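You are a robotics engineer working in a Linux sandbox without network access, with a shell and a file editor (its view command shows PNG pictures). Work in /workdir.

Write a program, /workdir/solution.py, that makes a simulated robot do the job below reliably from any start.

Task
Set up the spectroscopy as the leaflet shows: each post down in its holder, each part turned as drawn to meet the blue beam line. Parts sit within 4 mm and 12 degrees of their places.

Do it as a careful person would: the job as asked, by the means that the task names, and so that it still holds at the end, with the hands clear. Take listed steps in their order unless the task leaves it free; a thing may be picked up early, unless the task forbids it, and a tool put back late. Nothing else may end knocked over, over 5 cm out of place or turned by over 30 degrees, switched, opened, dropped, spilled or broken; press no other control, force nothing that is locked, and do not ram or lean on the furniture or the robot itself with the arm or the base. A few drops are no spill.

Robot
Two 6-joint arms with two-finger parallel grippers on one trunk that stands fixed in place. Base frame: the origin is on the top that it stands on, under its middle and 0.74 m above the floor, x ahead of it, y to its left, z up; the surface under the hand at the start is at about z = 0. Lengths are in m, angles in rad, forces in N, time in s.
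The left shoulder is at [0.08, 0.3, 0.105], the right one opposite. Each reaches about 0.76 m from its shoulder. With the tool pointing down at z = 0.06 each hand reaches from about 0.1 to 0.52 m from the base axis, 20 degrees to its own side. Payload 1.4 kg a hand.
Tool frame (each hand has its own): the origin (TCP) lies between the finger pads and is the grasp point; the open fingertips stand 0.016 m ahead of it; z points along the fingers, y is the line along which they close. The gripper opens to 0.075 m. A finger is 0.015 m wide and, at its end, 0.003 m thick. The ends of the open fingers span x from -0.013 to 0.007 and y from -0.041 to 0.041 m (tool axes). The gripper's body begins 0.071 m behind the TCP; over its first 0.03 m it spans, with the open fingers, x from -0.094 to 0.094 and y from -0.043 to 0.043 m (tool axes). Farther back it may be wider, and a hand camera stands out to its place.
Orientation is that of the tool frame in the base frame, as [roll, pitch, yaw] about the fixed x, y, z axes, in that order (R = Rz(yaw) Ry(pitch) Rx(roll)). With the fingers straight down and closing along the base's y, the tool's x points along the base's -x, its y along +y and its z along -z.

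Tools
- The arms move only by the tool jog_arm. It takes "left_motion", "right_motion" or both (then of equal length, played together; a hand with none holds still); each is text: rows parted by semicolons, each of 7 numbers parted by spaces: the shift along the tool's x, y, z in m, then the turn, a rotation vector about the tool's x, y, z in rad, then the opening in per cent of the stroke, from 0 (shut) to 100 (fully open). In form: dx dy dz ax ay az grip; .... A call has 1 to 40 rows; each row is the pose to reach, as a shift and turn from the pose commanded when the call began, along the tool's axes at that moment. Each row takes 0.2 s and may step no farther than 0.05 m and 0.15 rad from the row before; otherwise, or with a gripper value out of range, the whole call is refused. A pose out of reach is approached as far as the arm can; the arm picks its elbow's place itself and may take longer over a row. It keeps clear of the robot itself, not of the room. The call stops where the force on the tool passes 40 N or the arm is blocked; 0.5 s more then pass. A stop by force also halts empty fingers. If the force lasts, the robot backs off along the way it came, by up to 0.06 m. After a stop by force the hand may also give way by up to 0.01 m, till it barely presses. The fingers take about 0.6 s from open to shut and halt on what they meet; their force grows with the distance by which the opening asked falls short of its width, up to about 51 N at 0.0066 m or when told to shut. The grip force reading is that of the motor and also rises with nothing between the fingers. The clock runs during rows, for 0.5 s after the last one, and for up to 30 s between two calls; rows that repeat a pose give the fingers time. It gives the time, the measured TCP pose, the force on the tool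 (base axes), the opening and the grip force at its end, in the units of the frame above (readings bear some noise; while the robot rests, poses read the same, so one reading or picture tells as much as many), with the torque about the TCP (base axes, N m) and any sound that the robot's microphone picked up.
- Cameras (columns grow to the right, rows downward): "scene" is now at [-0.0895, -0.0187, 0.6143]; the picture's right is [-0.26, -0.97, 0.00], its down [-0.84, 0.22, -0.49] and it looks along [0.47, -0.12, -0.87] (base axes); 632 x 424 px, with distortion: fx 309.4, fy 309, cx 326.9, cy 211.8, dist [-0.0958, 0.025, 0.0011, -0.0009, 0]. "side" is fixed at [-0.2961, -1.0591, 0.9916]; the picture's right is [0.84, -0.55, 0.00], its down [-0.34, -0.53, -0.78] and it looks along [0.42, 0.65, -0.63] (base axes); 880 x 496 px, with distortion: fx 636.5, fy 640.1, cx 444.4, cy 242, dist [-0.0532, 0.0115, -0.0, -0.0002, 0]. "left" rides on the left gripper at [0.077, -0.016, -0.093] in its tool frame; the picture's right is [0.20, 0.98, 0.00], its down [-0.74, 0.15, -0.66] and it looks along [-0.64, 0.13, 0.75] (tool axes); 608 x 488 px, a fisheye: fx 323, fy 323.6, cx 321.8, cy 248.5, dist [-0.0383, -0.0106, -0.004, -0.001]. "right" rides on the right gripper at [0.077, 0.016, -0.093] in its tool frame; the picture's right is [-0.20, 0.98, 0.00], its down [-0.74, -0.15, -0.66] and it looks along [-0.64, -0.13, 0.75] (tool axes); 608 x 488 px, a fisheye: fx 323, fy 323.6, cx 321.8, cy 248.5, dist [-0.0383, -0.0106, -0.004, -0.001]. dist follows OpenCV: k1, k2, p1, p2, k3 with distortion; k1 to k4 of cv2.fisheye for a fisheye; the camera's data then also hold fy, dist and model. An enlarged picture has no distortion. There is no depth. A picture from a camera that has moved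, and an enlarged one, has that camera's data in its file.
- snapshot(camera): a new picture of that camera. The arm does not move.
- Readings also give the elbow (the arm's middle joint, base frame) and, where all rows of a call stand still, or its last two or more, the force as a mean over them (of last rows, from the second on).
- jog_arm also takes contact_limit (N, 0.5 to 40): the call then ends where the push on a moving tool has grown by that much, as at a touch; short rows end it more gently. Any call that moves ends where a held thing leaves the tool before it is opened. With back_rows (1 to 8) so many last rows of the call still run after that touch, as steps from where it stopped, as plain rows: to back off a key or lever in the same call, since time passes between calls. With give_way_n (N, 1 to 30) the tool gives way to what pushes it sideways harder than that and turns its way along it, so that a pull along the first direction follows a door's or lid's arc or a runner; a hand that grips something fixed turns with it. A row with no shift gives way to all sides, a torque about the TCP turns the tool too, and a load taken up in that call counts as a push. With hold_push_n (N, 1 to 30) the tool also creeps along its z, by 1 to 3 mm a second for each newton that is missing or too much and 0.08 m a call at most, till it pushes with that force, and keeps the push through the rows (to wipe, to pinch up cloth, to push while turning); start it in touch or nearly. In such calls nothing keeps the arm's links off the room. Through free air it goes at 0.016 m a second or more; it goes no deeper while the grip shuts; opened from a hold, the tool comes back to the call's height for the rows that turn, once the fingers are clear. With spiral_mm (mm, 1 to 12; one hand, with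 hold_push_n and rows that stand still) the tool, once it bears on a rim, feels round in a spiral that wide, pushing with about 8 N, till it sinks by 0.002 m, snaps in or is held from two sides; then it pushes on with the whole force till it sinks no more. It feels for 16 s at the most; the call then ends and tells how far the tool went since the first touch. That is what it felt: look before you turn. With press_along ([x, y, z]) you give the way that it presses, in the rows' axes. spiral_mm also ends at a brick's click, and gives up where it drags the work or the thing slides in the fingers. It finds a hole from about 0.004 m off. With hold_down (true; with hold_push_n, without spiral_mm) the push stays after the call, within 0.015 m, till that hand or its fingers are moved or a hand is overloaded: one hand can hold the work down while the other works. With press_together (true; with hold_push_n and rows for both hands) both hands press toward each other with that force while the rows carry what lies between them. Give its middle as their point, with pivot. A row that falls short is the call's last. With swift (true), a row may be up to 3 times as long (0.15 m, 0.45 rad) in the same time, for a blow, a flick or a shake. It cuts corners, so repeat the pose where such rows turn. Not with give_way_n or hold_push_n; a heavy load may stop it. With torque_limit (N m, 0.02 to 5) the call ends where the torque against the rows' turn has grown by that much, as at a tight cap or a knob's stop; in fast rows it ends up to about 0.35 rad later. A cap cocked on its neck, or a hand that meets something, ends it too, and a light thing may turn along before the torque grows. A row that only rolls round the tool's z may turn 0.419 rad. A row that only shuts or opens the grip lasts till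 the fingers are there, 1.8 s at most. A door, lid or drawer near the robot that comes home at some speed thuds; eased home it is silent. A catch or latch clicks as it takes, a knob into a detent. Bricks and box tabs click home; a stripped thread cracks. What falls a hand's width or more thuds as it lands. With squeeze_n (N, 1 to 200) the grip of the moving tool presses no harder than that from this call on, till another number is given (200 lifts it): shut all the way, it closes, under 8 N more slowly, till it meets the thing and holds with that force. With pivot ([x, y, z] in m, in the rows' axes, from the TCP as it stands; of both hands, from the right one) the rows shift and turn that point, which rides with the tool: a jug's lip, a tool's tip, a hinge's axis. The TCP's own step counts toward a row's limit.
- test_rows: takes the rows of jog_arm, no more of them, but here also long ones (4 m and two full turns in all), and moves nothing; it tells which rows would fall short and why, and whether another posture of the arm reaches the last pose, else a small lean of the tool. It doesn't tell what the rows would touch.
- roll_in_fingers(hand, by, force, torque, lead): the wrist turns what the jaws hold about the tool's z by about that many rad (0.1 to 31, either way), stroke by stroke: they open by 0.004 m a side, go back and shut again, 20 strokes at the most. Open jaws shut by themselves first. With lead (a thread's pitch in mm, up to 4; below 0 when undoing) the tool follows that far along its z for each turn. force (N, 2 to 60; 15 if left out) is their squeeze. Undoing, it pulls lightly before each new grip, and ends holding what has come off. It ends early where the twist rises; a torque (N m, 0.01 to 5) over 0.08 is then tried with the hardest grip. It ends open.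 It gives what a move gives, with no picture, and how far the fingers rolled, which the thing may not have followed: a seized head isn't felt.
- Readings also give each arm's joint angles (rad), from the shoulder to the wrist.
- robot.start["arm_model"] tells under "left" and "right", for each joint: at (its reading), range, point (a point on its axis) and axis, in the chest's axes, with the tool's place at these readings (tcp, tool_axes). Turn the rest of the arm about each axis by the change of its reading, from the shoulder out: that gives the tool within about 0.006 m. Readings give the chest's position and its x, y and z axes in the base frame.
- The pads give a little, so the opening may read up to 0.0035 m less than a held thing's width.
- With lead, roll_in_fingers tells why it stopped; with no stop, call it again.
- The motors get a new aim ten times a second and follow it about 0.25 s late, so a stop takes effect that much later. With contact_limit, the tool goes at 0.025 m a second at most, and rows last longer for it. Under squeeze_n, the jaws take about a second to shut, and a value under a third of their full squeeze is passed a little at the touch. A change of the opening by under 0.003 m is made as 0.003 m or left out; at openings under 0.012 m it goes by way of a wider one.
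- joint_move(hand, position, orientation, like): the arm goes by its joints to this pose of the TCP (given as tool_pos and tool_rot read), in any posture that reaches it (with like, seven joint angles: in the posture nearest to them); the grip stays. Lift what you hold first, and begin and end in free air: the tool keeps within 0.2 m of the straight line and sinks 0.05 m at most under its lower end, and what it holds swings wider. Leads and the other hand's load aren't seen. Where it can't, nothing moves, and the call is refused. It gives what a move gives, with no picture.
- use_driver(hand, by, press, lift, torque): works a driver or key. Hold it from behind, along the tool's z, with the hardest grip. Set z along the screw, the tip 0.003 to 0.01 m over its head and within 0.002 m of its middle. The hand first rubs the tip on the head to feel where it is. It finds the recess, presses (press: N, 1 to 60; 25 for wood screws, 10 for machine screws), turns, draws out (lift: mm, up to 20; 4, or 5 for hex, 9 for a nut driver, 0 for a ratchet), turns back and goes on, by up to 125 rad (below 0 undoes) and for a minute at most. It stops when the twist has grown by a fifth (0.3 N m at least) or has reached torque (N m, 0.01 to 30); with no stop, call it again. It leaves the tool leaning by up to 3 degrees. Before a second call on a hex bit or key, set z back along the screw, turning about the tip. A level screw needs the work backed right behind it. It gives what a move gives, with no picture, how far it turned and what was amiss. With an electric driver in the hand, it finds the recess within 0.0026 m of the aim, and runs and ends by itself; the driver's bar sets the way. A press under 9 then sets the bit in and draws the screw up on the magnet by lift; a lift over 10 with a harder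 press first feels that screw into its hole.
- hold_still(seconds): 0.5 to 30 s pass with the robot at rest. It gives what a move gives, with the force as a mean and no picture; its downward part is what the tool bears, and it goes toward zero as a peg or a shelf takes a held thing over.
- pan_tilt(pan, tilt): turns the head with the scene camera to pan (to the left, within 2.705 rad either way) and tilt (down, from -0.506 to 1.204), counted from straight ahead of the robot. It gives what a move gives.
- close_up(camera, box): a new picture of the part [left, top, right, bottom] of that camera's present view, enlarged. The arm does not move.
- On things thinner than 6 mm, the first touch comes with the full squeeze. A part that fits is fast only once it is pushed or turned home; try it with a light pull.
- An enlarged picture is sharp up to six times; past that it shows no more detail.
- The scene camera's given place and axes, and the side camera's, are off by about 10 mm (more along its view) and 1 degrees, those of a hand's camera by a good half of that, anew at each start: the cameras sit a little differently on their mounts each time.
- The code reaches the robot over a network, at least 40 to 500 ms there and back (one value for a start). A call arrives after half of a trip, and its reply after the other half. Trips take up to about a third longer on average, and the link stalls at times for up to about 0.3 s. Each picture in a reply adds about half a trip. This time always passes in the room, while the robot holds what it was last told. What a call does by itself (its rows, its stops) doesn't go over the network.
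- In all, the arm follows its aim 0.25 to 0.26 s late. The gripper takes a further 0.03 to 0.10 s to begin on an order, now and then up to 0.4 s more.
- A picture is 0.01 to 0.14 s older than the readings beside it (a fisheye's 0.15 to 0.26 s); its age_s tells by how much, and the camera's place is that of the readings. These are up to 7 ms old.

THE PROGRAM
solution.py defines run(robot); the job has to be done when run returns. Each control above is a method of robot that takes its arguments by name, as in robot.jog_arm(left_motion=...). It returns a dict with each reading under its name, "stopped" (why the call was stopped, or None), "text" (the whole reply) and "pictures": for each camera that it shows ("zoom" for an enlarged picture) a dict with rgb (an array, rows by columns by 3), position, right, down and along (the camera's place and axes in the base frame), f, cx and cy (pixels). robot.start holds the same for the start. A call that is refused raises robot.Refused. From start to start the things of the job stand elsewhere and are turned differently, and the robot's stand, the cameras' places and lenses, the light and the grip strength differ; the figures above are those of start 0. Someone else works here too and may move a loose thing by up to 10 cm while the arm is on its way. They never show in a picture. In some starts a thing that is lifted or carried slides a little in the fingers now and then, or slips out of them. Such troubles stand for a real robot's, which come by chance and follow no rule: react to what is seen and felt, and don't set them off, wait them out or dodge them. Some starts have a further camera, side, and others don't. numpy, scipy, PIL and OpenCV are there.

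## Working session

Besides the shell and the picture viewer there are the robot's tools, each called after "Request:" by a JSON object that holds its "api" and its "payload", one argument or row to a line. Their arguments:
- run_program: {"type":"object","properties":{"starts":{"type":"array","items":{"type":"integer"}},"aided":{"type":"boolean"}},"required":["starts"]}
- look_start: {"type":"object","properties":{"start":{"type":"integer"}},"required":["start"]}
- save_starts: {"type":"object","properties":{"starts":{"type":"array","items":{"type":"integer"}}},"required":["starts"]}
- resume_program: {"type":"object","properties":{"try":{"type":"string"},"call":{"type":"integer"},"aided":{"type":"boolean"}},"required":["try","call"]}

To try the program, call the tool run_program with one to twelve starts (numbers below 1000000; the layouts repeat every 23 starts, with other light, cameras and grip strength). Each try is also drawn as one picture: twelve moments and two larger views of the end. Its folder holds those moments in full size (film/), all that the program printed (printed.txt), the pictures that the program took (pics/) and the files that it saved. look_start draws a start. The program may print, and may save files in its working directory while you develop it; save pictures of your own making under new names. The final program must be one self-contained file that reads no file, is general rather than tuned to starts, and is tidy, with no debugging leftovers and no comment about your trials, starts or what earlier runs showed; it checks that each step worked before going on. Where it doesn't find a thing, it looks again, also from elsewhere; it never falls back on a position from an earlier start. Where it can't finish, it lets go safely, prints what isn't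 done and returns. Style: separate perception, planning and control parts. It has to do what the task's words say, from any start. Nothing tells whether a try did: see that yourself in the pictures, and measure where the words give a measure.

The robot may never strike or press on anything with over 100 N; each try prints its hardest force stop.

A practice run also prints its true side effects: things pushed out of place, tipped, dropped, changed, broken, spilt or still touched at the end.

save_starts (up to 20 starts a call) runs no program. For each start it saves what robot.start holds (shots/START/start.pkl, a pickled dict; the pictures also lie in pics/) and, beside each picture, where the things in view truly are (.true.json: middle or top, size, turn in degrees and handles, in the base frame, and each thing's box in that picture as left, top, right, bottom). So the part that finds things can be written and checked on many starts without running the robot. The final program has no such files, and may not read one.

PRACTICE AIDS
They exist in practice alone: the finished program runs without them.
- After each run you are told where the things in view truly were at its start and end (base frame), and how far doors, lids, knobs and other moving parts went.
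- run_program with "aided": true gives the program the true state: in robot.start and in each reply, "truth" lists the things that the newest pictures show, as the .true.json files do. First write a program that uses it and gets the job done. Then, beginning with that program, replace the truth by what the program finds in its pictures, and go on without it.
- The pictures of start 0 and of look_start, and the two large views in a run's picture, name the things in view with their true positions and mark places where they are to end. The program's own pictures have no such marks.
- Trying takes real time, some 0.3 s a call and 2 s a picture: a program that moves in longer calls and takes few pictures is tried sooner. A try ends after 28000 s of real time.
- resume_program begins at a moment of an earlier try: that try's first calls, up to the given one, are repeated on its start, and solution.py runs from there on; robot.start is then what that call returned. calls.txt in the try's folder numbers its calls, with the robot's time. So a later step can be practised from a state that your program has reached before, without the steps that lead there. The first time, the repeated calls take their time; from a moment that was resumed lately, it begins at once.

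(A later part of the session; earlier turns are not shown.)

```bash
cd /workdir; cat src/arm.py
```

```text
from calib import *
#--
# ======================================================================
# Control: one arm
# ======================================================================

# Friction makes each joint trail its command by about TRAIL. A tremor that dies away cancels that.
TRAIL = np.array([4.5, 11, 7, 8, 7, 7]) * 1e-3
STIFFNESS = np.array([80, 80, 80, 10, 10, 10])
TREMOR = np.array([2.2, -1.8, 1.4, -1.1, 0.8, -0.5, 0])
TREMOR_SIGNS = np.array([(1, 1, a, b, c, 1) for a in SIGNS for b in SIGNS for c in SIGNS])


class Arm:
    """Moves an arm by joint angles. Its aim is where it would come to rest, if nothing held it."""

    def __init__(self, robot, side):
        self.robot, self.side = robot, side
        self.chain = Chain(robot.start["arm_model"][side], np.array(robot.start["chest position"]))
        self.model = ArmModel(self.chain, 1 if side == "left" else -1)
        self.correction, self.opening = np.eye(4), STROKE
        self.held = self.grasp = self.hold = self.first_hold = self.hold_width = None
        self.lens = View(robot.start["pictures"][side])
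        self.read(robot.start)
        self.aim, self.lead = self.q, np.zeros(6)

    def read(self, reply):
        """Takes in a reply. Its tool pose tells the joint angles more finely than their own readings."""
        rounded = np.array(reply[self.side + "_joint angles"])[self.chain.used]
        rotation = Rotation.from_euler("xyz", reply[self.side + "_tool_rot"]).as_matrix()
        fine = self.chain.solve(pose(reply[self.side + "_tool_pos"], rotation))[0]
        self.q = fine if np.abs(fine - rounded).max() < 0.03 else rounded
        self.width, self.stopped = reply[self.side + "_width"], reply.get("stopped")

    @property
    def tool(self):
        """True pose of the fingers."""
        return self.correction @ self.model.tool(self.q)

    def solve(self, tools):
        return self.model.solve(inverse(self.correction) @ tools)

    def balls(self, q=None):
        """Balls that cover the arm and its hand, as it stands or at other joint angles."""
        q = self.q if q is None else q
        hand = moved_balls(self.model.tool(q), hand_balls(self.width, self.model.sign))
        return np.r_[arm_balls(self.chain, q), hand[hand[:, 3] > 0]]

    def look(self):
        """A new picture from the hand."""
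        view = View(self.robot.snapshot(camera=self.side)["pictures"][self.side])
        view.pose = self.tool @ self.model.camera
        return view

    def fingers(self, tool=None, width=None):
        tool, width = self.tool if tool is None else tool, width or self.width
        return [Thing(FINGERS[sign], tool @ pose(Y * sign * width / 2), halo=1.2 * MM) for sign in SIGNS]

    def share_in_sight(self, q, points):
        """The share of the points that the hand's camera would see from other joint angles."""
        tool = self.model.tool(q)
        self.lens.pose = tool @ self.model.camera
        return 1 - hidden(self.lens, points, self.fingers(tool, self.opening)).mean()

    def motion(self, path, opening):
        """The argument that gives the robot a path of joint angles as rows."""
        rows = inverse(self.chain.forward(self.aim + self.lead)) @ self.chain.forward(path)
        texts, turned = [], np.zeros(3)
        for row in rows:
            short = turn_vector(row)
            turned = min((short, short - 2 * np.pi * unit(short)), key=lambda way: np.linalg.norm(way - turned))
            texts.append(" ".join(f"{value:.5f}" for value in (*row[:3, 3], *turned, 100 * opening / STROKE)))
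        return {self.side + "_motion": ";".join(texts)}

    def permits(self, path, opening=None):
        """Whether the robot itself finds a path in reach and clear of its body."""
        path = path[np.linspace(0, len(path) - 1, min(len(path), 40)).round().astype(int)]
        try:
            reply = self.robot.test_rows(**self.motion(path, self.opening if opening is None else opening))
        except self.robot.Refused:
            return True
        trace('permits', reply["text"])
        return "fall short" not in reply["text"]

    def send(self, aims, leads, **options):
        """Commands joint angles, each with its lead. Tells whether all of them were run."""
        for first in range(0, len(aims), 30):
            some_aims, some_leads = aims[first:first + 30], leads[first:first + 30]
            try:
                reply = self.robot.jog_arm(**self.motion(some_aims + some_leads, self.opening), **options)
            except self.robot.Refused as refusal:
                raise Barred(f"a move was refused: {refusal}") from None
            self.read(reply)
            trace('move', self, some_aims, some_leads, reply)
            self.aim, self.lead = some_aims[-1], some_leads[-1]
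            if reply["stopped"] or "out of reach" in reply["text"]:
                self.aim, self.lead = self.q, np.zeros(6)
                return False
        return True

    def follow(self, path, touching=False, trembling=False, calm=True):
        """Runs through joint angles, and calms the joints' friction at the end.

        Unless the hand is touching something, the next move counts from where this one got to."""
        sways = self.chain.forward(path[-1] + TRAIL * TREMOR_SIGNS) - self.chain.forward(path[-1])
        tremor = TRAIL * TREMOR_SIGNS[np.linalg.norm(sways[:, :3] @ (0, 0, 0.04, 1), axis=1).argmin()]
        leads = [self.lead]
        for step in np.diff(np.r_[[self.aim], path], axis=0):
            leads.append(np.sign(step) * TRAIL + (leads[-1] - np.sign(step) * TRAIL) * np.exp(-np.abs(step) / 0.003))
        leads = 1.8 * np.outer((-1) ** np.arange(len(path), 0, -1), tremor) if trembling else np.array(leads[1:])
        if calm:
            ending = TREMOR[2 * trembling:]
            path, leads = np.r_[path, [path[-1]] * len(ending)], np.r_[leads, np.outer(ending, tremor)]
        done = self.send(np.array(path), leads)
        if not touching:
            self.aim = self.q
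        return done

    def paced(self, corners, pace):
        """Rows along straight lines through joint angles, easing in and out; pace 1 is the fastest."""
        corners = np.r_[[self.aim], corners]
        fine = np.concatenate([np.linspace(a, b, 10, endpoint=False) for a, b in zip(corners, corners[1:])]
                              + [corners[-1:]])
        tools = self.chain.forward(fine)
        effort = np.max([np.linalg.norm(np.diff(tools[:, :3, 3], axis=0), axis=1) / 0.034,
                         np.linalg.norm(np.diff(tools[:, :3, :3], axis=0), axis=(1, 2)) / (0.105 * np.sqrt(2)),
                         np.abs(np.diff(fine, axis=0)).max(1) / 0.105], axis=0) / pace
        length = np.r_[0, np.cumsum(effort + 1e-9)]
        steps = np.r_[0.5, np.ones(max(int(np.ceil(length[-1] - 1)), 0)), 0.5] if length[-1] > 0.5 else np.ones(1)
        marks = np.cumsum(steps) * length[-1] / steps.sum()
        return np.transpose([np.interp(marks, length, angles) for angles in fine.T])

    def travel(self, corners, pace=1.0, **manner):
        return self.follow(self.paced(corners, pace), **manner)

    def along(self, tools, pace=0.3, **manner):
        """Moves the fingers through poses."""
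        corners, margins = self.solve(np.array(tools))
        if margins.min() < -0.01 or np.abs(np.diff(np.r_[[self.aim], corners], axis=0)).max() > 1.0:
            raise Barred("the arm can't follow the line")
        return self.travel(corners, pace, **manner)

    def straight(self, target, pace=0.3, **manner):
        start = self.correction @ self.model.tool(self.aim)
        return self.along([blend(start, target, share) for share in np.linspace(0, 1, 6)[1:]], pace, **manner)

    def reach(self, target, point, tolerance, pace=0.3):
        """Takes the fingers to a pose and corrects it, till a point that rides with them is where it should be.

        Corrections that don't help are taken back, as something is in the way. Tells whether it came near."""
        corrections, misses = np.zeros(6), []
        for allowed in tolerance * np.array([1, 1, 1, 1.5, 2.5, 4]):
            if not self.straight(target, pace, touching=True):
                return False
            error = pose_error(self.tool, target, point)
            misses.append(error[:3])
            repeated = len(misses) > 1 and misses[-1] @ misses[-2] > 0.3 * misses[-1] @ misses[-1]
            if np.linalg.norm(misses[-1]) > 14 * MM or repeated and np.linalg.norm(np.sum(misses[1:], axis=0)) > 6 * MM:
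                self.aim = self.aim + corrections
                return np.linalg.norm(misses[-1]) < max(4 * MM, 2 * tolerance)
            corrections, self.aim = corrections + self.aim - self.q, self.q
            if np.linalg.norm(error[:3] * (1, 1, 0.6)) < allowed and np.linalg.norm(error[3:]) < 20 * allowed:
                break
        return np.linalg.norm(misses[-1]) < max(6 * MM, 2 * tolerance)

    def bear_down(self, tool, point, force, most):
        """From a pose in touch, presses a point that rides with the fingers straight down, with no push to the side.

        The force is lessened where the arm is so soft that the point, if free, would move by more than the most."""
        q = self.solve(tool)[0]
        levers = (self.chain.forward(q + 1e-4 * np.eye(6)) - self.chain.forward(q))[:, :3] @ np.r_[point, 1] / 1e-4
        give = -levers[:, 2] / STIFFNESS
        self.travel([q + give * min(force, most / np.linalg.norm(give @ levers))], 0.15, touching=True, trembling=True)

    def grip(self, opening, **options):
        """Opens or shuts the fingers, and waits till they have stopped."""
        self.opening = float(np.clip(opening, 0, STROKE))
        self.send(np.array([self.aim] * 2), np.array([self.lead] * 2), **options)
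        for _ in range(5):
            width = self.width
            if opening > 0 and abs(width - self.opening) < 2 * MM:
                break
            self.send(self.aim[None], self.lead[None])
            if abs(self.width - width) < 0.4 * MM:
                break

    def back_off(self, distance):
        """Draws the fingers back along their length, as far as the arm can."""
        tools = np.array([self.tool @ pose(-Z * distance * share) for share in np.linspace(0.2, 1, 5)])
        self.travel(np.clip(self.solve(tools)[0], *self.model.limits(0.01)), 0.3)

    def take(self, part, grasp, hold):
        """Notes that the fingers hold a part, whose pose in the tool frame is given."""
        self.held, self.grasp, self.hold_width, part.held = part, grasp, self.width, True
        self.hold = self.first_hold = hold

    def release(self):
        if self.held:
            self.held.held, self.held = False, None

    def check_hold(self):
        """Raises Lost if the fingers have closed on nothing, and Slid if they have caught the part anew."""
        part = self.held
        if part is None:
            return
        upset = abs(self.width - self.hold_width) > 5 * MM or "left the tool" in (self.stopped or "")
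        if upset or self.stopped:
            self.grip(0.0)
        if self.width < MM:
            part.pose = self.tool @ self.hold
            self.release()
            raise Lost(part, "slipped out of the fingers")
        if upset:
            score, part.pose = fit_slid(self.look(), part.shape, self.tool @ self.hold, self.tool, self.fingers())
            trace('slid', score, self.width, pose_error(inverse(self.tool) @ part.pose, self.hold, part.shape.middle) * 1e3)
            self.take(part, self.grasp, inverse(self.tool) @ part.pose)
            raise Slid(part, score > 0.3)
```

```bash
cd /workdir; cat src/hands.py src/job.py
```

```text
from scout import *
#--
# ======================================================================
# Control: picking up and putting down
# ======================================================================

def scatter(spread_x, spread_y, count):
    """Shifts to try, the likeliest first, on a honeycomb so close that one of them finds the way in."""
    shifts = np.array([(x + y % 2 / 2, 0.8 * y, 0) for x in range(-6, 7) for y in range(-4, 5)]) * 1.8 * MM
    return shifts[np.argsort(np.hypot(shifts[:, 0] / spread_x, shifts[:, 1] / spread_y), kind="stable")[:count]]


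# For each seat: how deep it is, the height under which a part is surely in, and the shifts to try from its rim.
# Their x runs along the camera's line of sight, or along the cradle.
POST_SEAT = HOLDER_TOP - HOLDER_FLOOR, 25.5 * MM, scatter(1.5, 1, 23)
SEATS = {"cube": (5 * MM, 2.4 * MM, scatter(3.5, 1, 25)),
         "cell": (10 * MM, 4 * MM, np.outer([0, 3, -3, 0, 6, -6], X) * MM),
         "jacket": (11 * MM, 4.5 * MM, np.outer([0, 1, -1, 0, 2, -2, 1, -1, 3, -3, 4, -4], X) * MM)}


class Hands:
    def __init__(self, scout):
        self.scout, self.world, self.source = scout, scout.world, None

    def lookout(self, arm, part, grasp):
        """Joint angles near a grasp, with room to spare, from which the hand sees the part."""
        space, tool = self.scout.space(arm), part.pose @ grasp.tool
        backed, margins = arm.model.solve(np.array([tool @ pose(-Z * back) for back in (BACK, 0.06, 0.08)]))
        usable = (margins >= min(margins[0], 0.05)) & (np.abs(backed - backed[0]).max(1) < 0.6)
        options = np.array([lift(q, height) for q in backed[usable] for height in (0, 0.02, 0.04)
                            for lift in (space.hoisted, space.raised)])
        points = apply(part.pose, part.shape.hull_points)
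        merits = [arm.share_in_sight(q, points) - 0.2 * np.abs(q - backed[0]).max() for q in options]
        return options[np.argmax(ramp(space.clearance(options, arm.opening), -0.02, 0.025) * 3 + merits)]

    def spread(self, arm, opening):
        """Sets the empty fingers to an opening, somewhere where they touch nothing as they move."""
        space, widths = self.scout.space(arm), np.linspace(arm.width, opening, 5)
        if abs(arm.width - opening) > 2 * MM:
            options = np.array([arm.q] + [space.hoisted(arm.q, height) for height in (0.03, 0.06, 0.1)])
            free = np.flatnonzero(np.min([space.clearance(options, width) for width in widths], axis=0) > 8 * MM)
            if 0 not in free:
                self.scout.go(arm, options[free[0]] if len(free) else PARK)
            arm.grip(opening)

    def approach(self, arm, target):
        """Takes the fingers to just behind a pose; the last stretch, where there is little room, straight on."""
        space, tools = self.scout.space(arm), np.array([target @ pose(-Z * (BACK + k * 13 * MM)) for k in range(4)])
        q, margins = arm.solve(tools)
        room, own, _ = space.gaps(q, arm.opening)
        usable = np.logical_and.accumulate((margins >= min(margins[0], 0.03)) & (own >= min(own[0], 4 * MM))
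                                           & (room >= min(room[0], TIGHT)) & (np.abs(q - q[0]).max(1) < 0.6))
        first = np.argmax(np.minimum(room[usable], 7 * MM))
        arm.travel(space.route(q[first], self.scout.random), 0.5, touching=True)
        tolerance = np.clip(room[0] / 2, 1.2 * MM, 3 * MM)
        return all(arm.reach(tools[number], PAD, tolerance, 0.25) for number in sorted({first, 0}, reverse=True))

    def pick(self, arm, part, grasp, place, opening):
        """Closes the fingers on a part, steering by the hand's camera."""
        scout, planned, name = self.scout, part.pose, part.kind.name
        self.spread(arm, opening)
        scout.go(arm, self.lookout(arm, part, grasp))
        for shift, back in ((5 * MM, BACK), (1.5 * MM, 0.0)):
            scout.inspect(arm, part, shift)
            part.pose = nearest_twin(part, planned)
            target = part.pose @ grasp.tool
            distance, angle = gap(target, planned @ grasp.tool)
            if distance > 15 * MM or angle > 0.2:
                raise Changed(f"the {name} lies differently than planned for")
            q, margins = arm.solve(np.array([target @ pose(-Z * way) for way in np.linspace(0, BACK, 4)]))
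            if margins.min() < 0 or scout.space(arm, [part], place.carriers).gaps(q, opening)[0].min() < 0.5 * MM:
                raise Trouble(f"there is no room for the fingers at the {name}")
            if not arm.permits(q[::-1]):
                raise Barred(f"the arm would come too near the robot at the {name}")
            if not (self.approach(arm, target) if back else arm.reach(target, PAD, 1.2 * MM, 0.25)):
                arm.back_off(BACK / 2)
                raise Barred(f"the hand was held up on its way to the {name}")
        hold = inverse(arm.tool) @ part.pose
        arm.grip(0.0, squeeze_n=part.kind.squeeze)
        trace('closed', arm, part, grasp, target)
        if abs(arm.width - grasp.width) > (5.5 if part.kind.has_post else 2.5) * MM:
            self.let_go(arm, opening)
            part.information = belief(part.pose, 4 * MM, 0.1)[1]
            raise Trouble(f"the fingers did not close on the {name} as they should")
        arm.take(part, grasp, squared(hold, grasp))
        self.source = place

    def lift(self, arm, place, opening):
        """Draws the held part straight up out of its place, and checks that it came along. If not, it goes back."""
        part = arm.held
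        in_bore, level = part.kind.has_post and part.pose[2, 2] > 0.95, lowest(part.shape, part.pose)
        arm.straight(shifted(arm.tool, Z * place.lift), 0.2 if in_bore else 0.3, trembling=in_bore)
        try:
            self.check_in_hand(arm, self.scout.look(arm, place.pose[:3, 3]))
        except Slid:
            rise = lowest(part.shape, part.pose) - level
            if rise < place.lift - 10 * MM:
                self.press_home(arm, Place(shifted(part.pose, -Z * rise)), opening)
            raise

    def check_in_hand(self, arm, view):
        """Measures how the part sits in the fingers, in which it may have slid."""
        arm.check_hold()
        part, tool = arm.held, arm.tool
        blockers, expected = self.world.things(but=[part]) + arm.fingers(), tool @ arm.first_hold
        closing, on_pad = tool[:3, 1], apply(tool, PAD)

        def axes_with(direction):
            aside = unit(np.cross(closing, direction))
            return np.c_[aside, closing, np.cross(aside, closing)]

        steady = belief(expected, np.array([1.2, 0.5, 1.9]) * MM, 0.014, axes_with(on_pad - view.pose[:3, 3]))
        where = fit_pose(view, part.shape, tool @ arm.hold, [steady], blockers, 3 * MM)[0]
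        score, falling = likeness(view, part.shape, where, blockers)[0], axes_with(-Z)
        trace('steady', score)
        sliding = belief(expected, np.array([3, 1, 8]) * MM, (0.03, 0.3, 0.03), falling)
        starts = [shifted(turned_about(expected, on_pad, turn(closing * angle)), falling[:, 2] * drop * MM)
                  for angle in (-0.5, -0.25, 0, 0.25, 0.5) for drop in (0, 6, 12)]
        if slid := rival_fit(view, part.shape, where, starts, sliding, blockers):
            rival_score = likeness(view, part.shape, slid[0], blockers)[0]
            sunk = pose_error(where, slid[0], part.shape.middle)[2] > 2 * MM
            if rival_score > score + (0.04 if sunk else 0.1):
                where, score, arm.first_hold = slid[0], rival_score, inverse(tool) @ slid[0]
        trace('inhand', arm, view, where, bool(slid) and where is slid[0], score)
        if score > 0.15:
            arm.hold = inverse(tool) @ where
        part.pose = tool @ arm.hold

    def watch(self, arm, place, learning=False):
        """Looks at the held part and at where it goes."""
        view = self.scout.look(arm, place.pose[:3, 3], learning)
        self.check_in_hand(arm, view)
        if place.final or place.holder is not None:
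            self.scout.check_board(arm, view)
        if place.carriers and place.final:
            carrier, height = place.carriers[0], place.pose[2, 3]
            on_carrier = inverse(carrier.pose) @ place.pose
            upright = Thing(carrier.shape, pose(carrier.pose[:3, 3], turn(Z * heading(carrier.pose))), carrier.kind)
            upright.pose[:, 3] = in_holder(self.world, holder_of(self.world, carrier), 0)[:, 3]
            upright.information = belief(upright.pose, (MM, MM, 0.5 * MM), (0.012, 0.012, 0.15))[1]
            score, _, again = refit(view, upright, self.world.things(but=[carrier]) + arm.fingers(), 0.5 * MM)
            trace('update', view, carrier, again, score, _)
            if score > SEEN:
                carrier.pose = again.pose
                place.pose = carrier.pose @ on_carrier
                place.pose[2, 3] = height

    def put(self, arm, place, opening):
        """Takes the held part to a place and lowers it into it, feeling for the way in where it stands on a rim."""
        part, in_seat = arm.held, place.holder is not None or place.final
        depth, inside, shifts = SEATS.get(part.kind.name, POST_SEAT) if in_seat else (0.0, np.inf, np.zeros((1, 3)))

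        def tool_at(height, shift=0.0):
            return shifted(place.pose, Z * height + shift) @ inverse(arm.hold)

        q, margins = arm.model.solve(np.array([tool_at(place.lift), tool_at(0)]))
        if margins.min() < 0:
            raise Changed(f"the place is out of reach with the {part.kind.name} as it is held")
        self.scout.go(arm, q[0], place.carriers)
        self.watch(arm, place, learning=True)
        sight = part.centre - (arm.tool @ arm.model.camera)[:3, 3]
        axes = turn(Z * (np.arctan2(sight[1], sight[0]) if shifts[:, 1].any() else heading(place.pose)))
        above, touches, hindered = depth + (3 * MM if in_seat else 7 * MM), [], 0
        for shift in shifts @ axes.T:
            arm.reach(tool_at(above, shift), arm.hold[:3, 3], 5 * MM)
            self.watch(arm, place)
            if arrived := arm.reach(tool_at(above, shift), arm.hold[:3, 3], 0.6 * MM):
                leaning = place.holder is not None and arm.tool[2, 2] > -0.85
                if not leaning or self.lower(arm, place, inside + MM, shift) < inside + 1.8 * MM:
                    self.lower(arm, place, inside - 5.5 * MM if in_seat else -2.5 * MM, shift)
            *aside, height = (arm.tool @ arm.hold - place.pose)[:3, 3] - shift
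            hindered += not arrived
            if in_seat and (np.hypot(*aside) > 8 * MM or hindered > 2):
                arm.straight(shifted(arm.tool, Z * (place.lift - height)))
                raise Barred(f"the hand was held up with the {part.kind.name}")
            if arrived and place.holder is not None:
                height = self.work_in(arm, place, shift)
            touches.append((height, arm.tool[2, 3]))
            dropped = not part.kind.has_post and np.all(touches[-1] < np.median(touches, axis=0) - 3 * MM)
            if height < inside or dropped:
                return self.press_home(arm, place, opening, shift)
            if height > depth + 14 * MM:
                break
            above = max(depth, height - MM) + 3 * MM
        arm.straight(tool_at(place.lift))
        raise BoardInDoubt(f"the {part.kind.name} did not go in")

    def lower(self, arm, place, height, shift=0.0):
        """Aims the held part at a height over a place. Gives the height that it gets to."""
        arm.straight(shifted(place.pose, Z * height + shift) @ inverse(arm.hold), 0.15, touching=True, trembling=True)
        arm.check_hold()
        error = pose_error(arm.tool @ arm.hold, place.pose, np.zeros(3))
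        trace('down', arm, height, error)
        return error[2]

    def work_in(self, arm, place, shift):
        """Bears straight down on a post at the mouth of its holder while it sinks. Gives the height that it gets to.

        Merely to aim lower would push it aside, the more so the more the hand leans."""
        (depth, inside, _), last = POST_SEAT, np.inf
        offset = (arm.tool @ arm.hold - place.pose)[:3, 3]
        for _ in range(4):
            sinking = inside - MM < offset[2] < min(depth + 6 * MM, last - 0.5 * MM)
            if not sinking or np.linalg.norm((offset - shift)[:2]) > 5 * MM:
                break
            arm.bear_down(shifted(place.pose, offset) @ inverse(arm.hold), arm.hold[:3, 3], 3.5, 17 * MM)
            arm.check_hold()
            last, offset = offset[2], (arm.tool @ arm.hold - place.pose)[:3, 3]
            trace('bear', (offset * 1e3).round(1))
        return offset[2]

    def press_home(self, arm, place, opening, shift=0.0):
        """Lowers the held part till it bears on its place, and lets go."""
        part = arm.held
        for height in np.array([-2.5, -5.5, -8.5]) * MM:
            reached = self.lower(arm, place, height, shift)
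            if height + 1.5 * MM < reached < (np.inf if place.holder is None else 2 * MM):
                break
        seated = place.holder is not None or place.final
        part.pose = place.pose
        part.information = (seated_information(part) if seated else
                            belief(part.pose, (3 * MM, 3 * MM, 0.5 * MM), 0.05)[1])
        arm.follow([arm.q], touching=True, calm=False)
        self.let_go(arm, opening)

    def swing(self, arm, place, angle, opening):
        """Turns the held part where it stands in its holder."""
        axis = place.pose[:3, 3]
        angle += wrap(heading(place.pose) - heading(arm.tool @ arm.hold) - angle)
        turns = np.linspace(0, angle, int(abs(angle) / 0.15) + 2)[1:]
        if not arm.along([turned_about(arm.tool, axis, turn(Z * a)) for a in turns], 0.6, touching=True):
            arm.check_hold()
            short = heading(arm.tool @ arm.hold) - heading(place.pose)
            place = Place(turned_about(place.pose, axis, turn(Z * short)), holder=place.holder)
        self.press_home(arm, place, opening)

    def let_go(self, arm, opening):
        arm.release()
        arm.grip(opening)
        arm.back_off(BACK)

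    def carry_out(self, part, transfer):
        """Makes one transfer and looks at what came of it."""
        arm, riders = transfer.arm, self.world.riders(part)
        opening = min(transfer.openings[1], transfer.grasp.width + 12 * MM)
        if arm.held is None:
            self.pick(arm, part, transfer.grasp, transfer.source, transfer.openings[0])
            if transfer.swing is None:
                self.lift(arm, transfer.source, transfer.openings[0])
        if transfer.swing is None:
            self.put(arm, transfer.target, opening)
        else:
            before = part.pose
            self.swing(arm, transfer.target, transfer.swing, opening)
            for rider in riders:
                rider.pose = part.pose @ inverse(before) @ rider.pose
        self.scout.inspect(arm, part, 1.5 * MM)
        if transfer.target.final and misfit(part, transfer.target.pose) > 0.9:
            self.scout.find_near(part)


def squared(hold, grasp):
    """A part's pose in the tool frame, once the closing fingers have centred and aligned it."""
    pad = apply(hold @ grasp.tool, PAD)
    hold = turned_about(hold, pad, turn_between((hold @ grasp.tool)[:3, 1], Y))
    return shifted(hold, -Y * pad[1])
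from hands import *
#--
# ======================================================================
# The job
# ======================================================================

TRIES_BY_ROUND = (16, 24, 32)
EASY, HARD = 13.0, 26.0


def distance_to(points, point):
    """Distance from a point to the nearest of the points, seen from above."""
    return np.linalg.norm((np.array(points) - point)[:, :2], axis=1).min()


class Job:
    def __init__(self, robot):
        self.scout = Scout(robot)
        self.world, self.arms, self.hands = self.scout.world, self.scout.arms, Hands(self.scout)
        self.accepted, self.awkward, self.shunned = set(), set(), []
        self.tries, self.most_tries = dict.fromkeys(STEPS, 0), 0

    def is_done(self, name):
        """Whether a step is met. Once it was, or after many tries, the task's own limits are enough."""
        lenient = name in self.accepted or self.tries[name] > 5
        return part_of(self.world, name, 1.5 if lenient else 1.0) is not None

    def planner(self, part, ignored=()):
        shunned = [entry for kind, *entry in self.shunned if kind is part.kind]
        grasps = grasps_of(part.kind, MANY_DIRECTIONS if part.kind in self.awkward else FEW_DIRECTIONS)
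        return Planner(self.world, self.arms, self.scout.space, part, grasps, shunned, ignored)

    def spare_parts(self, name):
        """The parts that no other step has taken."""
        taken = [part_of(self.world, other, 1.5) for other in STEPS if other != name]
        return [part for part in self.world.parts if part not in taken]

    def plan(self, name):
        """The cost of a step, the part to take for it, and that part's transfers.

        A kind of part that proves awkward is given a finer choice of grasps from then on."""
        parts = [part for part in self.spare_parts(name) if part.kind is STEPS[name][0]]
        goals, best = goals_of(self.world, name), (np.inf, None, [])
        planners = [self.planner(part) for part in [part for part in parts if part.held] or parts]
        for thorough, planner in [(thorough, planner) for thorough in (False, True) for planner in planners]:
            if not thorough or best[0] > EASY:
                cost, transfers = planner.plan(goals, thorough)
                best = min(best, (cost, planner.part, transfers), key=lambda plan: plan[0])
        trace('plan', name, best)
        if best[0] > HARD and parts and STEPS[name][0] not in self.awkward:
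            self.awkward.add(STEPS[name][0])
            return self.plan(name)
        return best

    def plan_aside(self, part, points):
        """A plan for leaving a part somewhere else, well away from the points."""
        planner = self.planner(part)
        places = [place for place in planner.spare_places() if distance_to(points, place.pose[:3, 3]) > 0.15]
        transfers = planner.leave(places)
        return sum(transfer.cost for transfer in transfers) if transfers else np.inf, part, transfers

    def plan_room(self, name):
        """A plan for moving aside a part that is in the way of a step, a loose one if that will do."""
        spare, goals = self.spare_parts(name), goals_of(self.world, name)
        for others in (spare, self.world.parts):
            for part in (part for part in spare if part.kind is STEPS[name][0]):
                ends = [part.centre, goals[0].pose[:3, 3]]
                near = sorted((other for other in others if other is not part and other not in goals[0].carriers
                               and distance_to(ends, other.centre) < 0.14),
                              key=lambda other: distance_to(ends, other.centre))[:4]
                for group in [[other] for other in near] + [near[:count] for count in range(2, len(near) + 1)]:
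                    for other in group if self.planner(part, group).plan(goals, True)[1] else ():
                        if (plan := self.plan_aside(other, ends))[2]:
                            trace('plan', 'room for ' + name, plan)
                            return plan
        return np.inf, None, []

    def forestall(self):
        """Moves aside, while there is room, any part that those set up before it would hem in."""
        world, seats = self.world, [holder.centre for holder in self.world.holders]
        for part in [part for part in world.parts if distance_to(seats, part.centre) < 0.14]:
            last = max(number for number, step in enumerate(STEPS.values()) if step[0] is part.kind)
            world.foreseen = [Thing(kind.shape, goals_of(world, name)[0].pose)
                              for name, (kind, _, _) in list(STEPS.items())[:last] if kind.has_post]
            later, world.foreseen = self.planner(part).cost_of_picking(), []
            if later > 7 and part in world.parts:
                cost, _, transfers = self.plan_aside(part, seats)
                trace('plan', 'early %s, later %.1f, now' % (part.kind.name, later), (cost, part, transfers))
                if later > cost + 3:
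                    self.attempt(part, transfers[0])
                    self.set_down()

    def attempt(self, part, transfer):
        """Makes a transfer, and puts right what is known of the table if it fails."""
        try:
            self.hands.carry_out(part, transfer)
        except Trouble as trouble:
            print(trouble)
            arm = transfer.arm
            tool = transfer.target.pose @ inverse(arm.hold) if arm.held else part.pose @ transfer.grasp.tool
            self.shunned.append((part.kind, arm, tool, trouble.cost))
            if isinstance(trouble, Lost):
                self.scout.find_again(trouble.part)
            if isinstance(trouble, BoardInDoubt):
                self.scout.find_board_again()
            if isinstance(trouble, Slid) and part.held and not trouble.made_out:
                planner = self.planner(part)
                for laying_down in planner.leave(planner.table_places())[:1]:
                    self.attempt(part, laying_down)

    def set_down(self):
        """Frees the hands: what they hold goes back to where it came from, or to any free place."""
        for arm in self.arms:
            for _ in range(5):
                if arm.held:
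                    planner, source = self.planner(arm.held), self.hands.source
                    blindly = Transfer(arm, arm.grasp, None, source, [arm.hold_width + 10 * MM] * 2)
                    self.attempt(arm.held, (planner.leave([source] + planner.spare_places()) or [blindly])[0])

    def do_step(self, name, limit):
        """Works at a step for as long as there is a plan for it that costs less than the limit."""
        failures, self.scout.board_confirmed = 0, False
        while not self.is_done(name) and goals_of(self.world, name) and self.tries[name] < self.most_tries:
            cost, part, transfers = self.plan(name)
            holding = any(arm.held for arm in self.arms)
            if not transfers and not holding and limit == np.inf:
                cost, part, transfers = self.plan_room(name)
            if not holding and not cost < limit:
                break
            self.tries[name] += 1
            if transfers:
                self.attempt(part, transfers[0])
            failures = failures + 1 if any(arm.held for arm in self.arms) else 0
            if failures > 3 or not transfers or part.kind is not STEPS[name][0]:
                self.set_down()
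        self.set_down()
        if self.is_done(name):
            self.accepted.add(name)

    def do_stage(self, names):
        """Does the steps of one of the leaflet's pictures. A hard one waits till the others have made room."""
        for limit, doubting in ((EASY + 6, False), (100.0, True), (np.inf, False), (np.inf, True), (np.inf, False)):
            for name in names:
                try:
                    self.do_step(name, limit)
                    if doubting and not self.is_done(name) and goals_of(self.world, name):
                        self.scout.look_again([part for part in self.spare_parts(name) if part.kind is STEPS[name][0]],
                                              limit == np.inf)
                        self.do_step(name, limit)
                except Trouble as trouble:
                    print(trouble)
                    self.tries[name] += 1

    def run(self):
        self.scout.survey()
        self.forestall()
        for most_tries in TRIES_BY_ROUND:
            self.most_tries = most_tries
            for names in STAGES:
                self.do_stage(names)
            self.scout.review()
            if all(map(self.is_done, STEPS)):
                break

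    def finish(self):
        """Lets go of everything and takes the hands clear."""
        if self.world.plate:
            self.set_down()
        for arm in self.arms:
            self.scout.park(arm)


def run(robot):
    job = Job(robot)
    for phase in (job.run, job.finish):
        try:
            phase()
        except Exception as error:
            trace('error')
            print(f"Could not go on: {error}")
    undone = [name for name in STEPS if job.world.plate is None or not job.is_done(name)]
    print("Not done: " + ", ".join(undone) if undone else "All parts are set up.")
```

```bash
cd /workdir; cat src/space.py; cat src/calib.py | sed -n 50,115p; cat src/kin.py
```

```text
from arm import *
#--
# ======================================================================
# Planning, part 1: free space and paths
# ======================================================================

PARK = np.array([0, -0.8, 1.85, 0.55, 1.57, -1.3])
ROOMY = 25 * MM
ABOVE_ALL = 0.13
# So high may the furniture beyond the table's ends be.
NEIGHBOUR_HEIGHT = 0.125


def borne(gaps):
    """Gaps to what bears a part count for more, as they are well known and a touch does no harm."""
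    return 3 * gaps + 2 * MM


class Space:
    """What one arm has to keep clear of, with the other arm parked."""

    def __init__(self, world, arm, other, ignored=(), carriers=()):
        self.arm, self.carriers = arm, carriers
        self.load = None if arm.held is None else apply(arm.hold, arm.held.shape.hull_points)
        self.things = world.things(but=[*ignored, arm.held, *world.feet])
        feet = [FOOT_BALLS + (*one.chain.base, 0) for one in (arm, other)]
        self.own_foot, self.others = feet[0], np.r_[POLE_BALLS, feet[1], other.balls(PARK)]
        places = np.array([thing.centre for thing in world.parts + world.stands] + [(0.52, 0, 0)])
        self.ends = np.array(world.ends) + (-0.02, 0.02)
        self.low = np.array([-0.45, min(-0.52, places[:, 1].min() - 0.19)])
        self.high = np.array([max(0.66, places[:, 0].max() + 0.07), max(0.52, places[:, 1].max() + 0.19)])

    def room(self, balls):
        """Clearance, up to ROOMY, of each set of balls (sets, balls, 4)."""
        centres, radii = balls[..., :3].reshape(-1, 3), balls[..., 3].ravel()
        room = np.minimum(centres[:, :2] - self.low, self.high - centres[:, :2]).min(1) + ROOMY / 2
        beside = np.minimum(centres[:, 1] - self.ends[0], self.ends[1] - centres[:, 1])
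        room = np.minimum(room, np.maximum(beside, centres[:, 2] - NEIGHBOUR_HEIGHT))
        room = np.minimum(np.minimum(room - radii, borne(centres[:, 2] - radii)), ROOMY)
        squares, low, high = (centres ** 2).sum(1), centres.min(0) - radii.max(), centres.max(0) + radii.max()
        for thing in self.things:
            centre, reach = thing.centre, thing.shape.radius + ROOMY
            if np.all((centre + reach > low) & (centre - reach < high)):
                near = np.flatnonzero(squares - 2 * centres @ centre + centre @ centre < (reach + radii) ** 2)
                gaps = thing.shape.distances(apply(inverse(thing.pose), centres[near])) - radii[near]
                room[near] = np.minimum(room[near], borne(gaps) if thing in self.carriers else gaps)
        return room.reshape(balls.shape[:2]).min(1)

    def gaps(self, q, opening, load=None):
        """At joint angles (n, 6): the gaps to things, to the robot itself and to the table's top.

        A load is given as points in the tool frame."""
        arm = self.arm
        balls, guard = hand_balls(opening, arm.model.sign), guard_balls(opening, arm.model.sign)
        if load is not None:
            load = np.c_[load, np.full(len(load), 1.5 * MM)]
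            balls, guard = np.r_[balls, load], np.r_[guard, load[:18]]
        hand, links = moved_balls(arm.correction @ arm.model.tool(q), balls), arm_balls(arm.chain, q)
        guard = moved_balls(arm.chain.forward(q), guard)
        own = [ball_gaps(np.concatenate([guard, links], 1), self.others), ball_gaps(guard, self.own_foot),
               ball_gaps(guard, links[:, :8])]
        return np.array([np.minimum(self.room(hand), self.room(links[:, 1:])), np.min(own, axis=0),
                         (hand[..., 2] - hand[..., 3]).min(1)])

    def clearance(self, q, opening):
        return self.gaps(q, opening)[:2].min(0)

    def raised(self, q, height):
        """Joint angles with the arm swung up at the shoulder."""
        reach = np.linalg.norm((self.arm.chain.forward(q)[:3, 3] - self.arm.chain.base)[:2])
        return q - np.eye(6)[1] * height / max(reach, 0.25)

    def hoisted(self, q, height, outward=0.0):
        """Joint angles with the wrist higher, the hand leaning no more than it has to."""
        chain, tool = self.arm.chain, self.arm.chain.forward(q)
        shift = Z * height + outward * unit((tool[:3, 3] - chain.base) * (1, 1, 0))
        return np.clip(chain.solve(shifted(tool, shift))[0], *self.arm.model.limits(0.06))

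    def detours(self, start, goal, random):
        """Lists of joint angles to go by, the short and plain ones first."""
        heights = (0, 0.05), (0.05, 0), (0.05, 0.05), (0.04, 0.1), (0.1, 0.04), (0.1, 0.1), (0.15, 0.15), (0.22, 0.22)
        plain = [[]] + [[lift(start, a), lift(goal, b)] for lift in (self.raised, self.hoisted) for a, b in heights]
        yield from sorted(plain, key=lambda vias: np.abs(np.diff([start, *vias, goal], axis=0)).max(1).sum())
        model = self.arm.model
        for k in range(160):
            ends = []
            for q in (start, goal):
                height, back = random.uniform(0.02, 0.2), random.uniform(0, 0.07)
                backed = model.solve(model.tool(q) @ pose(-Z * back))
                ends.append([backed[0]] * int(backed[1] > 0.03 and k % 3 == 0))
                q = ends[-1][0] if ends[-1] else q
                ends[-1].append(self.hoisted(q, height, random.normal() * 0.05) if random.random() < 0.6
                                else self.raised(q, height))
            middle = ((ends[0][-1] + ends[1][-1]) / 2 if k % 2 else PARK) + random.normal(size=6) * 0.35
            yield ends[0] + [np.clip(middle, *model.limits(0.1))] * (k % 4 != 0) + ends[1][::-1]

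    def route(self, goal, random):
        """Corners of a free path to the given joint angles, above all loose parts except near its ends."""
        arm, load = self.arm, self.load
        opening, ends = max(arm.opening, arm.width), np.array([arm.aim, goal])
        end_gaps, end_places = self.gaps(ends, opening, load), arm.model.tool(ends)[:, None, :3, 3]
        best, best_lack = None, np.inf
        for number, vias in enumerate(self.detours(*ends, random)):
            corners = np.array([arm.aim, *vias, goal])
            path = np.concatenate([np.linspace(a, b, int(np.abs(b - a).max() / 0.04) + 4)
                                   for a, b in zip(corners, corners[1:])])
            tools = arm.model.tool(path)
            margins = arm.model.solve(tools)[1]
            if margins.min() < min(0.04, *margins[[0, -1]]) - 0.005:
                continue
            away = tools[:, :3, 3] - end_places
            far, aside = np.linalg.norm(away, axis=2), np.linalg.norm(away[..., :2], axis=2)
            wanted = (end_gaps[..., None] - MM + np.array([0.15 * far, 0.15 * far, 0.9 * aside - 0.01])).min(1)
            lacks = np.minimum(wanted, [[18 * MM], [30 * MM], [ABOVE_ALL]]) - self.gaps(path, opening, load)
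            lack = (lacks.max(1) * (1, 0.5, 0.12)).max()
            if lack < best_lack and (lack > 10 * MM or arm.permits(path)):
                best, best_lack = corners[1:], lack
            if best_lack <= (0.5 * MM if number < 16 else 4 * MM):
                break
        trace('route', number, best_lack)
        if best_lack > 10 * MM:
            raise Barred("there is no free path")
        return best

    def viewpoints(self, target, distances, count, random):
        """Joint angles, far apart, from which the hand's camera sees a point of the table."""
        arm, size = self.arm, 6000
        chain, offset = arm.chain, target - arm.chain.base
        q = random.uniform((-0.8, -0.7, 0.5, 1.9, 0.95, -1.9), (0.8, 1.1, 2.4, 3.4, 2.2, 1.9), (size, 6))
        q[:, 0] += chain.sense * np.arctan2(offset[1], max(offset[0], 0.1))
        q[:, 3] -= q[:, 1] + q[:, 2]
        tools = arm.model.tool(q)
        cameras = tools @ arm.model.camera
        sight = target - cameras[:, :3, 3]
        distance, local = np.linalg.norm(sight, axis=1), (unit(sight)[:, None] @ cameras[:, :3, :3])[:, 0]
        cost = (np.linalg.norm(local - (0, -0.2, 0.98), axis=1) * 2 + unit(sight)[:, 2]
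                + 8 * np.abs(distance - np.clip(distance, *distances)))
        cost[arm.model.solve(tools)[1] < 0.1] = np.inf
        order = np.argsort(cost)[:600]
        gaps = self.gaps(q[order], STROKE, self.load)
        order = order[np.all(gaps.T > (20 * MM, 35 * MM, ABOVE_ALL + 0.02), axis=1)][:60]
        chosen = list(order[:1])
        while 0 < len(chosen) < min(count, len(order)):
            apart = np.linalg.norm((q[order, None] - q[chosen]) * (2, 1.5, 1.5, 1.5, 1.5, 0.5), axis=2).min(1)
            chosen.append(order[np.argmax(apart - cost[order])])
        return list(q[chosen])


def ball_gaps(balls, others):
    """Least gap between each set of balls (sets, n, 4) and other balls, one set of them or one for each."""
    a, b = balls[..., :3], others[..., :3]
    squares = (a * a).sum(-1)[..., None] + (b * b).sum(-1)[..., None, :] - 2 * a @ np.swapaxes(b, -1, -2)
    return (np.sqrt(np.abs(squares)) - balls[:, :, None, 3] - others[..., None, :, 3]).min((1, 2))
                     for points in (np.concatenate(lines), ahead)])

    def outline_at(x):
        pixels = views[0].pixels(apply(inverse(stated @ nudge(x)), both))
        return pixels[0], unit(pixels[1] - pixels[0])[:, ::-1] * (1, -1) * np.repeat([1, -1], len(ahead))[:, None]

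    def contrast(x):
        pixels, outward = outline_at(x)
        return np.tanh(3 * (sample(picture, pixels + 4 * outward) - sample(picture, pixels - 4 * outward))).sum()

    x = max((np.r_[shift * MM, 0, 0, 0] for shift in np.mgrid[-12:13:2, -12:13:2, -21:22:3].reshape(3, -1).T),
            key=contrast)
    for reach in (8, 6, 4, 3, 2, 2):
        pixels, outward = outline_at(x)
        steps = np.arange(-reach - 1, reach + 1.1, 0.5)
        profile = sample(picture, pixels[:, None] + steps[:, None] * outward[:, None])
        rise = np.maximum(profile[:, 2:] - profile[:, :-2], 0)
        offset = rise ** 3 @ steps[1:-1] / ((rise ** 3).sum(1) + 1e-9)
        weight = 2 * ramp(rise.max(1), 0, 0.15) / np.hypot(1, 3 * offset / reach)
        x = least_squares(lambda v: np.r_[weight * (((outline_at(v)[0] - pixels) * outward).sum(1) - offset),
                                          v / 0.006], x, x_scale=0.01).x
    return stated @ nudge(x)


class ArmModel:
    """Where the fingers and the camera of an arm truly are, given its joint readings.

    Its errors are a pose of the foot, joint offsets and a pose of the tool."""

    SPREADS = np.r_[[0.008] * 3, [0.015] * 3, [0.03] * 6, [1.2 * MM] * 3, [0.006] * 3]

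    def __init__(self, chain, sign):
        self.chain, self.sign, self.errors, self.sightings, self.calibrated = chain, sign, np.zeros(18), [], False
        axes = np.array([(0.203 * sign, 0.979, 0), (-0.7386, 0.1535 * sign, -0.6565), (-0.6428, 0.1332 * sign, 0.7544)])
        place = np.array([77.4, -16.2 * sign, -93.6]) * MM
        self.camera = self.stated_camera = pose(place, Rotation.from_matrix(axes.T).as_matrix())

    def tool(self, q, errors=None):
        x = self.errors if errors is None else errors
        return nudge(x[:6]) @ self.chain.forward(q + x[6:12]) @ nudge(x[12:])

    def limits(self, margin=0.0):
        """The lowest and the highest readings. A joint that stands further on than it reads meets its stop sooner."""
        (low, high), offsets = self.chain.limits.T, 1.3 * self.errors[6:12]
        return low - np.minimum(offsets, 0) + margin, high - np.maximum(offsets, 0) - margin

    def solve(self, tools):
        """Joint readings at which the fingers are at these poses, and their margin to the limits."""
        x, (low, high) = self.errors, self.limits()
        q, margin = self.chain.solve(inverse(nudge(x[:6])) @ tools @ inverse(nudge(x[12:])), x[6:12])
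        return q, np.minimum(margin, np.minimum(q - low, high - q).min(-1))

    def learn(self, q, camera, point):
        """Takes in the camera's true pose, as found from dots round a point."""
        self.sightings.append((q, camera, apply(inverse(camera), point)))
        q, cameras, points = (np.array(column) for column in zip(*self.sightings[-60:]))
        spread = 0.5 * MM + 0.002 * np.linalg.norm(points, axis=1, keepdims=True)

        def misses(x):
            model = self.tool(q, x) @ self.camera
            shift = ((model - cameras)[:, :3, :3] @ points[..., None])[..., 0] + (model - cameras)[:, :3, 3]
            twist = np.cross(cameras[:, :3, :3], model[:, :3, :3], axis=1).sum(2) / 2
            return np.r_[x / self.SPREADS, np.c_[shift / spread, twist / (2 * spread)].ravel()]

        self.errors = least_squares(misses, self.errors, x_scale=self.SPREADS, loss="soft_l1", f_scale=2.5,
                                    max_nfev=10).x
from geom import *
#--
# ======================================================================
# Kinematics of one arm
# ======================================================================

class Chain:
    """Base yaw, three pitch joints, a side joint and a roll; sizes come from the arm model."""

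    def __init__(self, model, chest):
        used = [i for i, axis in enumerate(model["axis"]) if np.any(axis)]
        self.used = used
        self.at = np.array(model["at"], float)[used]
        self.limits = np.array(model["range"], float)[used]
        self.points = np.array(model["point"], float)[used] + chest
        self.axes = unit(np.array(model["axis"], float)[used])
        left, _, right = np.linalg.svd(np.array(model["tool_axes"], float).T)
        self.tool = pose(np.array(model["tcp"]) + chest, left @ right)
        self.sense = float(np.sign(self.axes[0, 2]))
        self.base = self.points[0] * (1, 1, 0)
        p, roll_axis = self.points, self.tool[:3, 2]
        wrist = p[5] + roll_axis * np.dot(p[4] - p[5], roll_axis)
        self.shoulder = np.array([np.linalg.norm((p[1] - p[0])[:2]), p[1, 2]])
        self.lengths = [np.linalg.norm(b - a) for a, b in ((p[1], p[2]), (p[2], p[3]), (p[3], wrist))]
        self.crank = angle_between(p[2] - p[1], p[3] - p[2]) - self.at[2]
        self.wrist_in_tool = apply(inverse(self.tool), wrist)
        self.twists = np.zeros((6, 4, 4))
        self.twists[:, :3, :3] = np.cross(np.eye(3), self.axes[:, None])
        self.twists[:, :3, 3] = np.cross(self.points, self.axes)

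    def forward(self, q):
        """Tool poses for joint angles (..., 6)."""
        moved = np.eye(4)
        for twist, angle in zip(self.twists, np.moveaxis(q - self.at, -1, 0)):
            angle = angle[..., None, None]
            moved = moved @ (np.eye(4) + np.sin(angle) * twist + (1 - np.cos(angle)) * (twist @ twist))
        return moved @ self.tool

    def solve(self, tools, offsets=0.0):
        """Joint angles for tool poses (..., 4, 4), and how far they stay from a stretched or a folded arm."""
        tools = np.asarray(tools)
        along, across = tools[..., :3, 2], tools[..., :3, 0]
        wrist = tools[..., :3, 3] + tools[..., :3, :3] @ self.wrist_in_tool - self.base
        azimuth = np.arctan2(wrist[..., 1], wrist[..., 0])
        out = np.stack([np.cos(azimuth), np.sin(azimuth), 0 * azimuth], -1)
        normal = np.cross(Z, out)
        side = np.arcsin(np.clip((along * normal).sum(-1), -1, 1))
        pitch = np.arctan2((along * out).sum(-1), along[..., 2]) % (2 * np.pi)
        upper, fore, last = self.lengths
        r = np.hypot(wrist[..., 0], wrist[..., 1]) - last * np.sin(pitch) - self.shoulder[0]
        z = wrist[..., 2] - last * np.cos(pitch) - self.shoulder[1]
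        cosine = (r * r + z * z - upper ** 2 - fore ** 2) / (2 * upper * fore)
        bend = np.arccos(np.clip(cosine, -1, 1))
        lift = np.arctan2(r, z) - np.arctan2(fore * np.sin(bend), upper + fore * np.cos(bend))
        unrolled = np.cos(pitch)[..., None] * out - np.sin(pitch)[..., None] * Z
        roll = np.arctan2((np.cross(unrolled, across) * along).sum(-1), (unrolled * across).sum(-1))
        q = np.stack([self.sense * azimuth, lift, bend - self.crank, pitch - lift - bend + self.crank,
                      np.pi / 2 - self.sense * side, self.sense * roll], -1) - offsets
        margin = 2 * np.hypot(wrist[..., 0], wrist[..., 1]) - 0.07
        return q, np.minimum(margin, np.where(cosine < 1, bend - 0.25, 0.75 - cosine))

    def skeleton(self, q):
        """Shoulder, elbow, wrist joint and wrist centre for joint angles (..., 6)."""
        azimuth = self.sense * q[..., 0]
        out = np.stack([np.cos(azimuth), np.sin(azimuth), 0 * azimuth], -1)
        points = [self.base + self.shoulder[0] * out + self.shoulder[1] * Z]
        slopes = (q[..., 1], q[..., 1] + q[..., 2] + self.crank, q[..., 1:4].sum(-1))
        for length, slope in zip(self.lengths, slopes):
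            points.append(points[-1] + length * (np.sin(slope)[..., None] * out + np.cos(slope)[..., None] * Z))
        return np.stack(points, -2)
```

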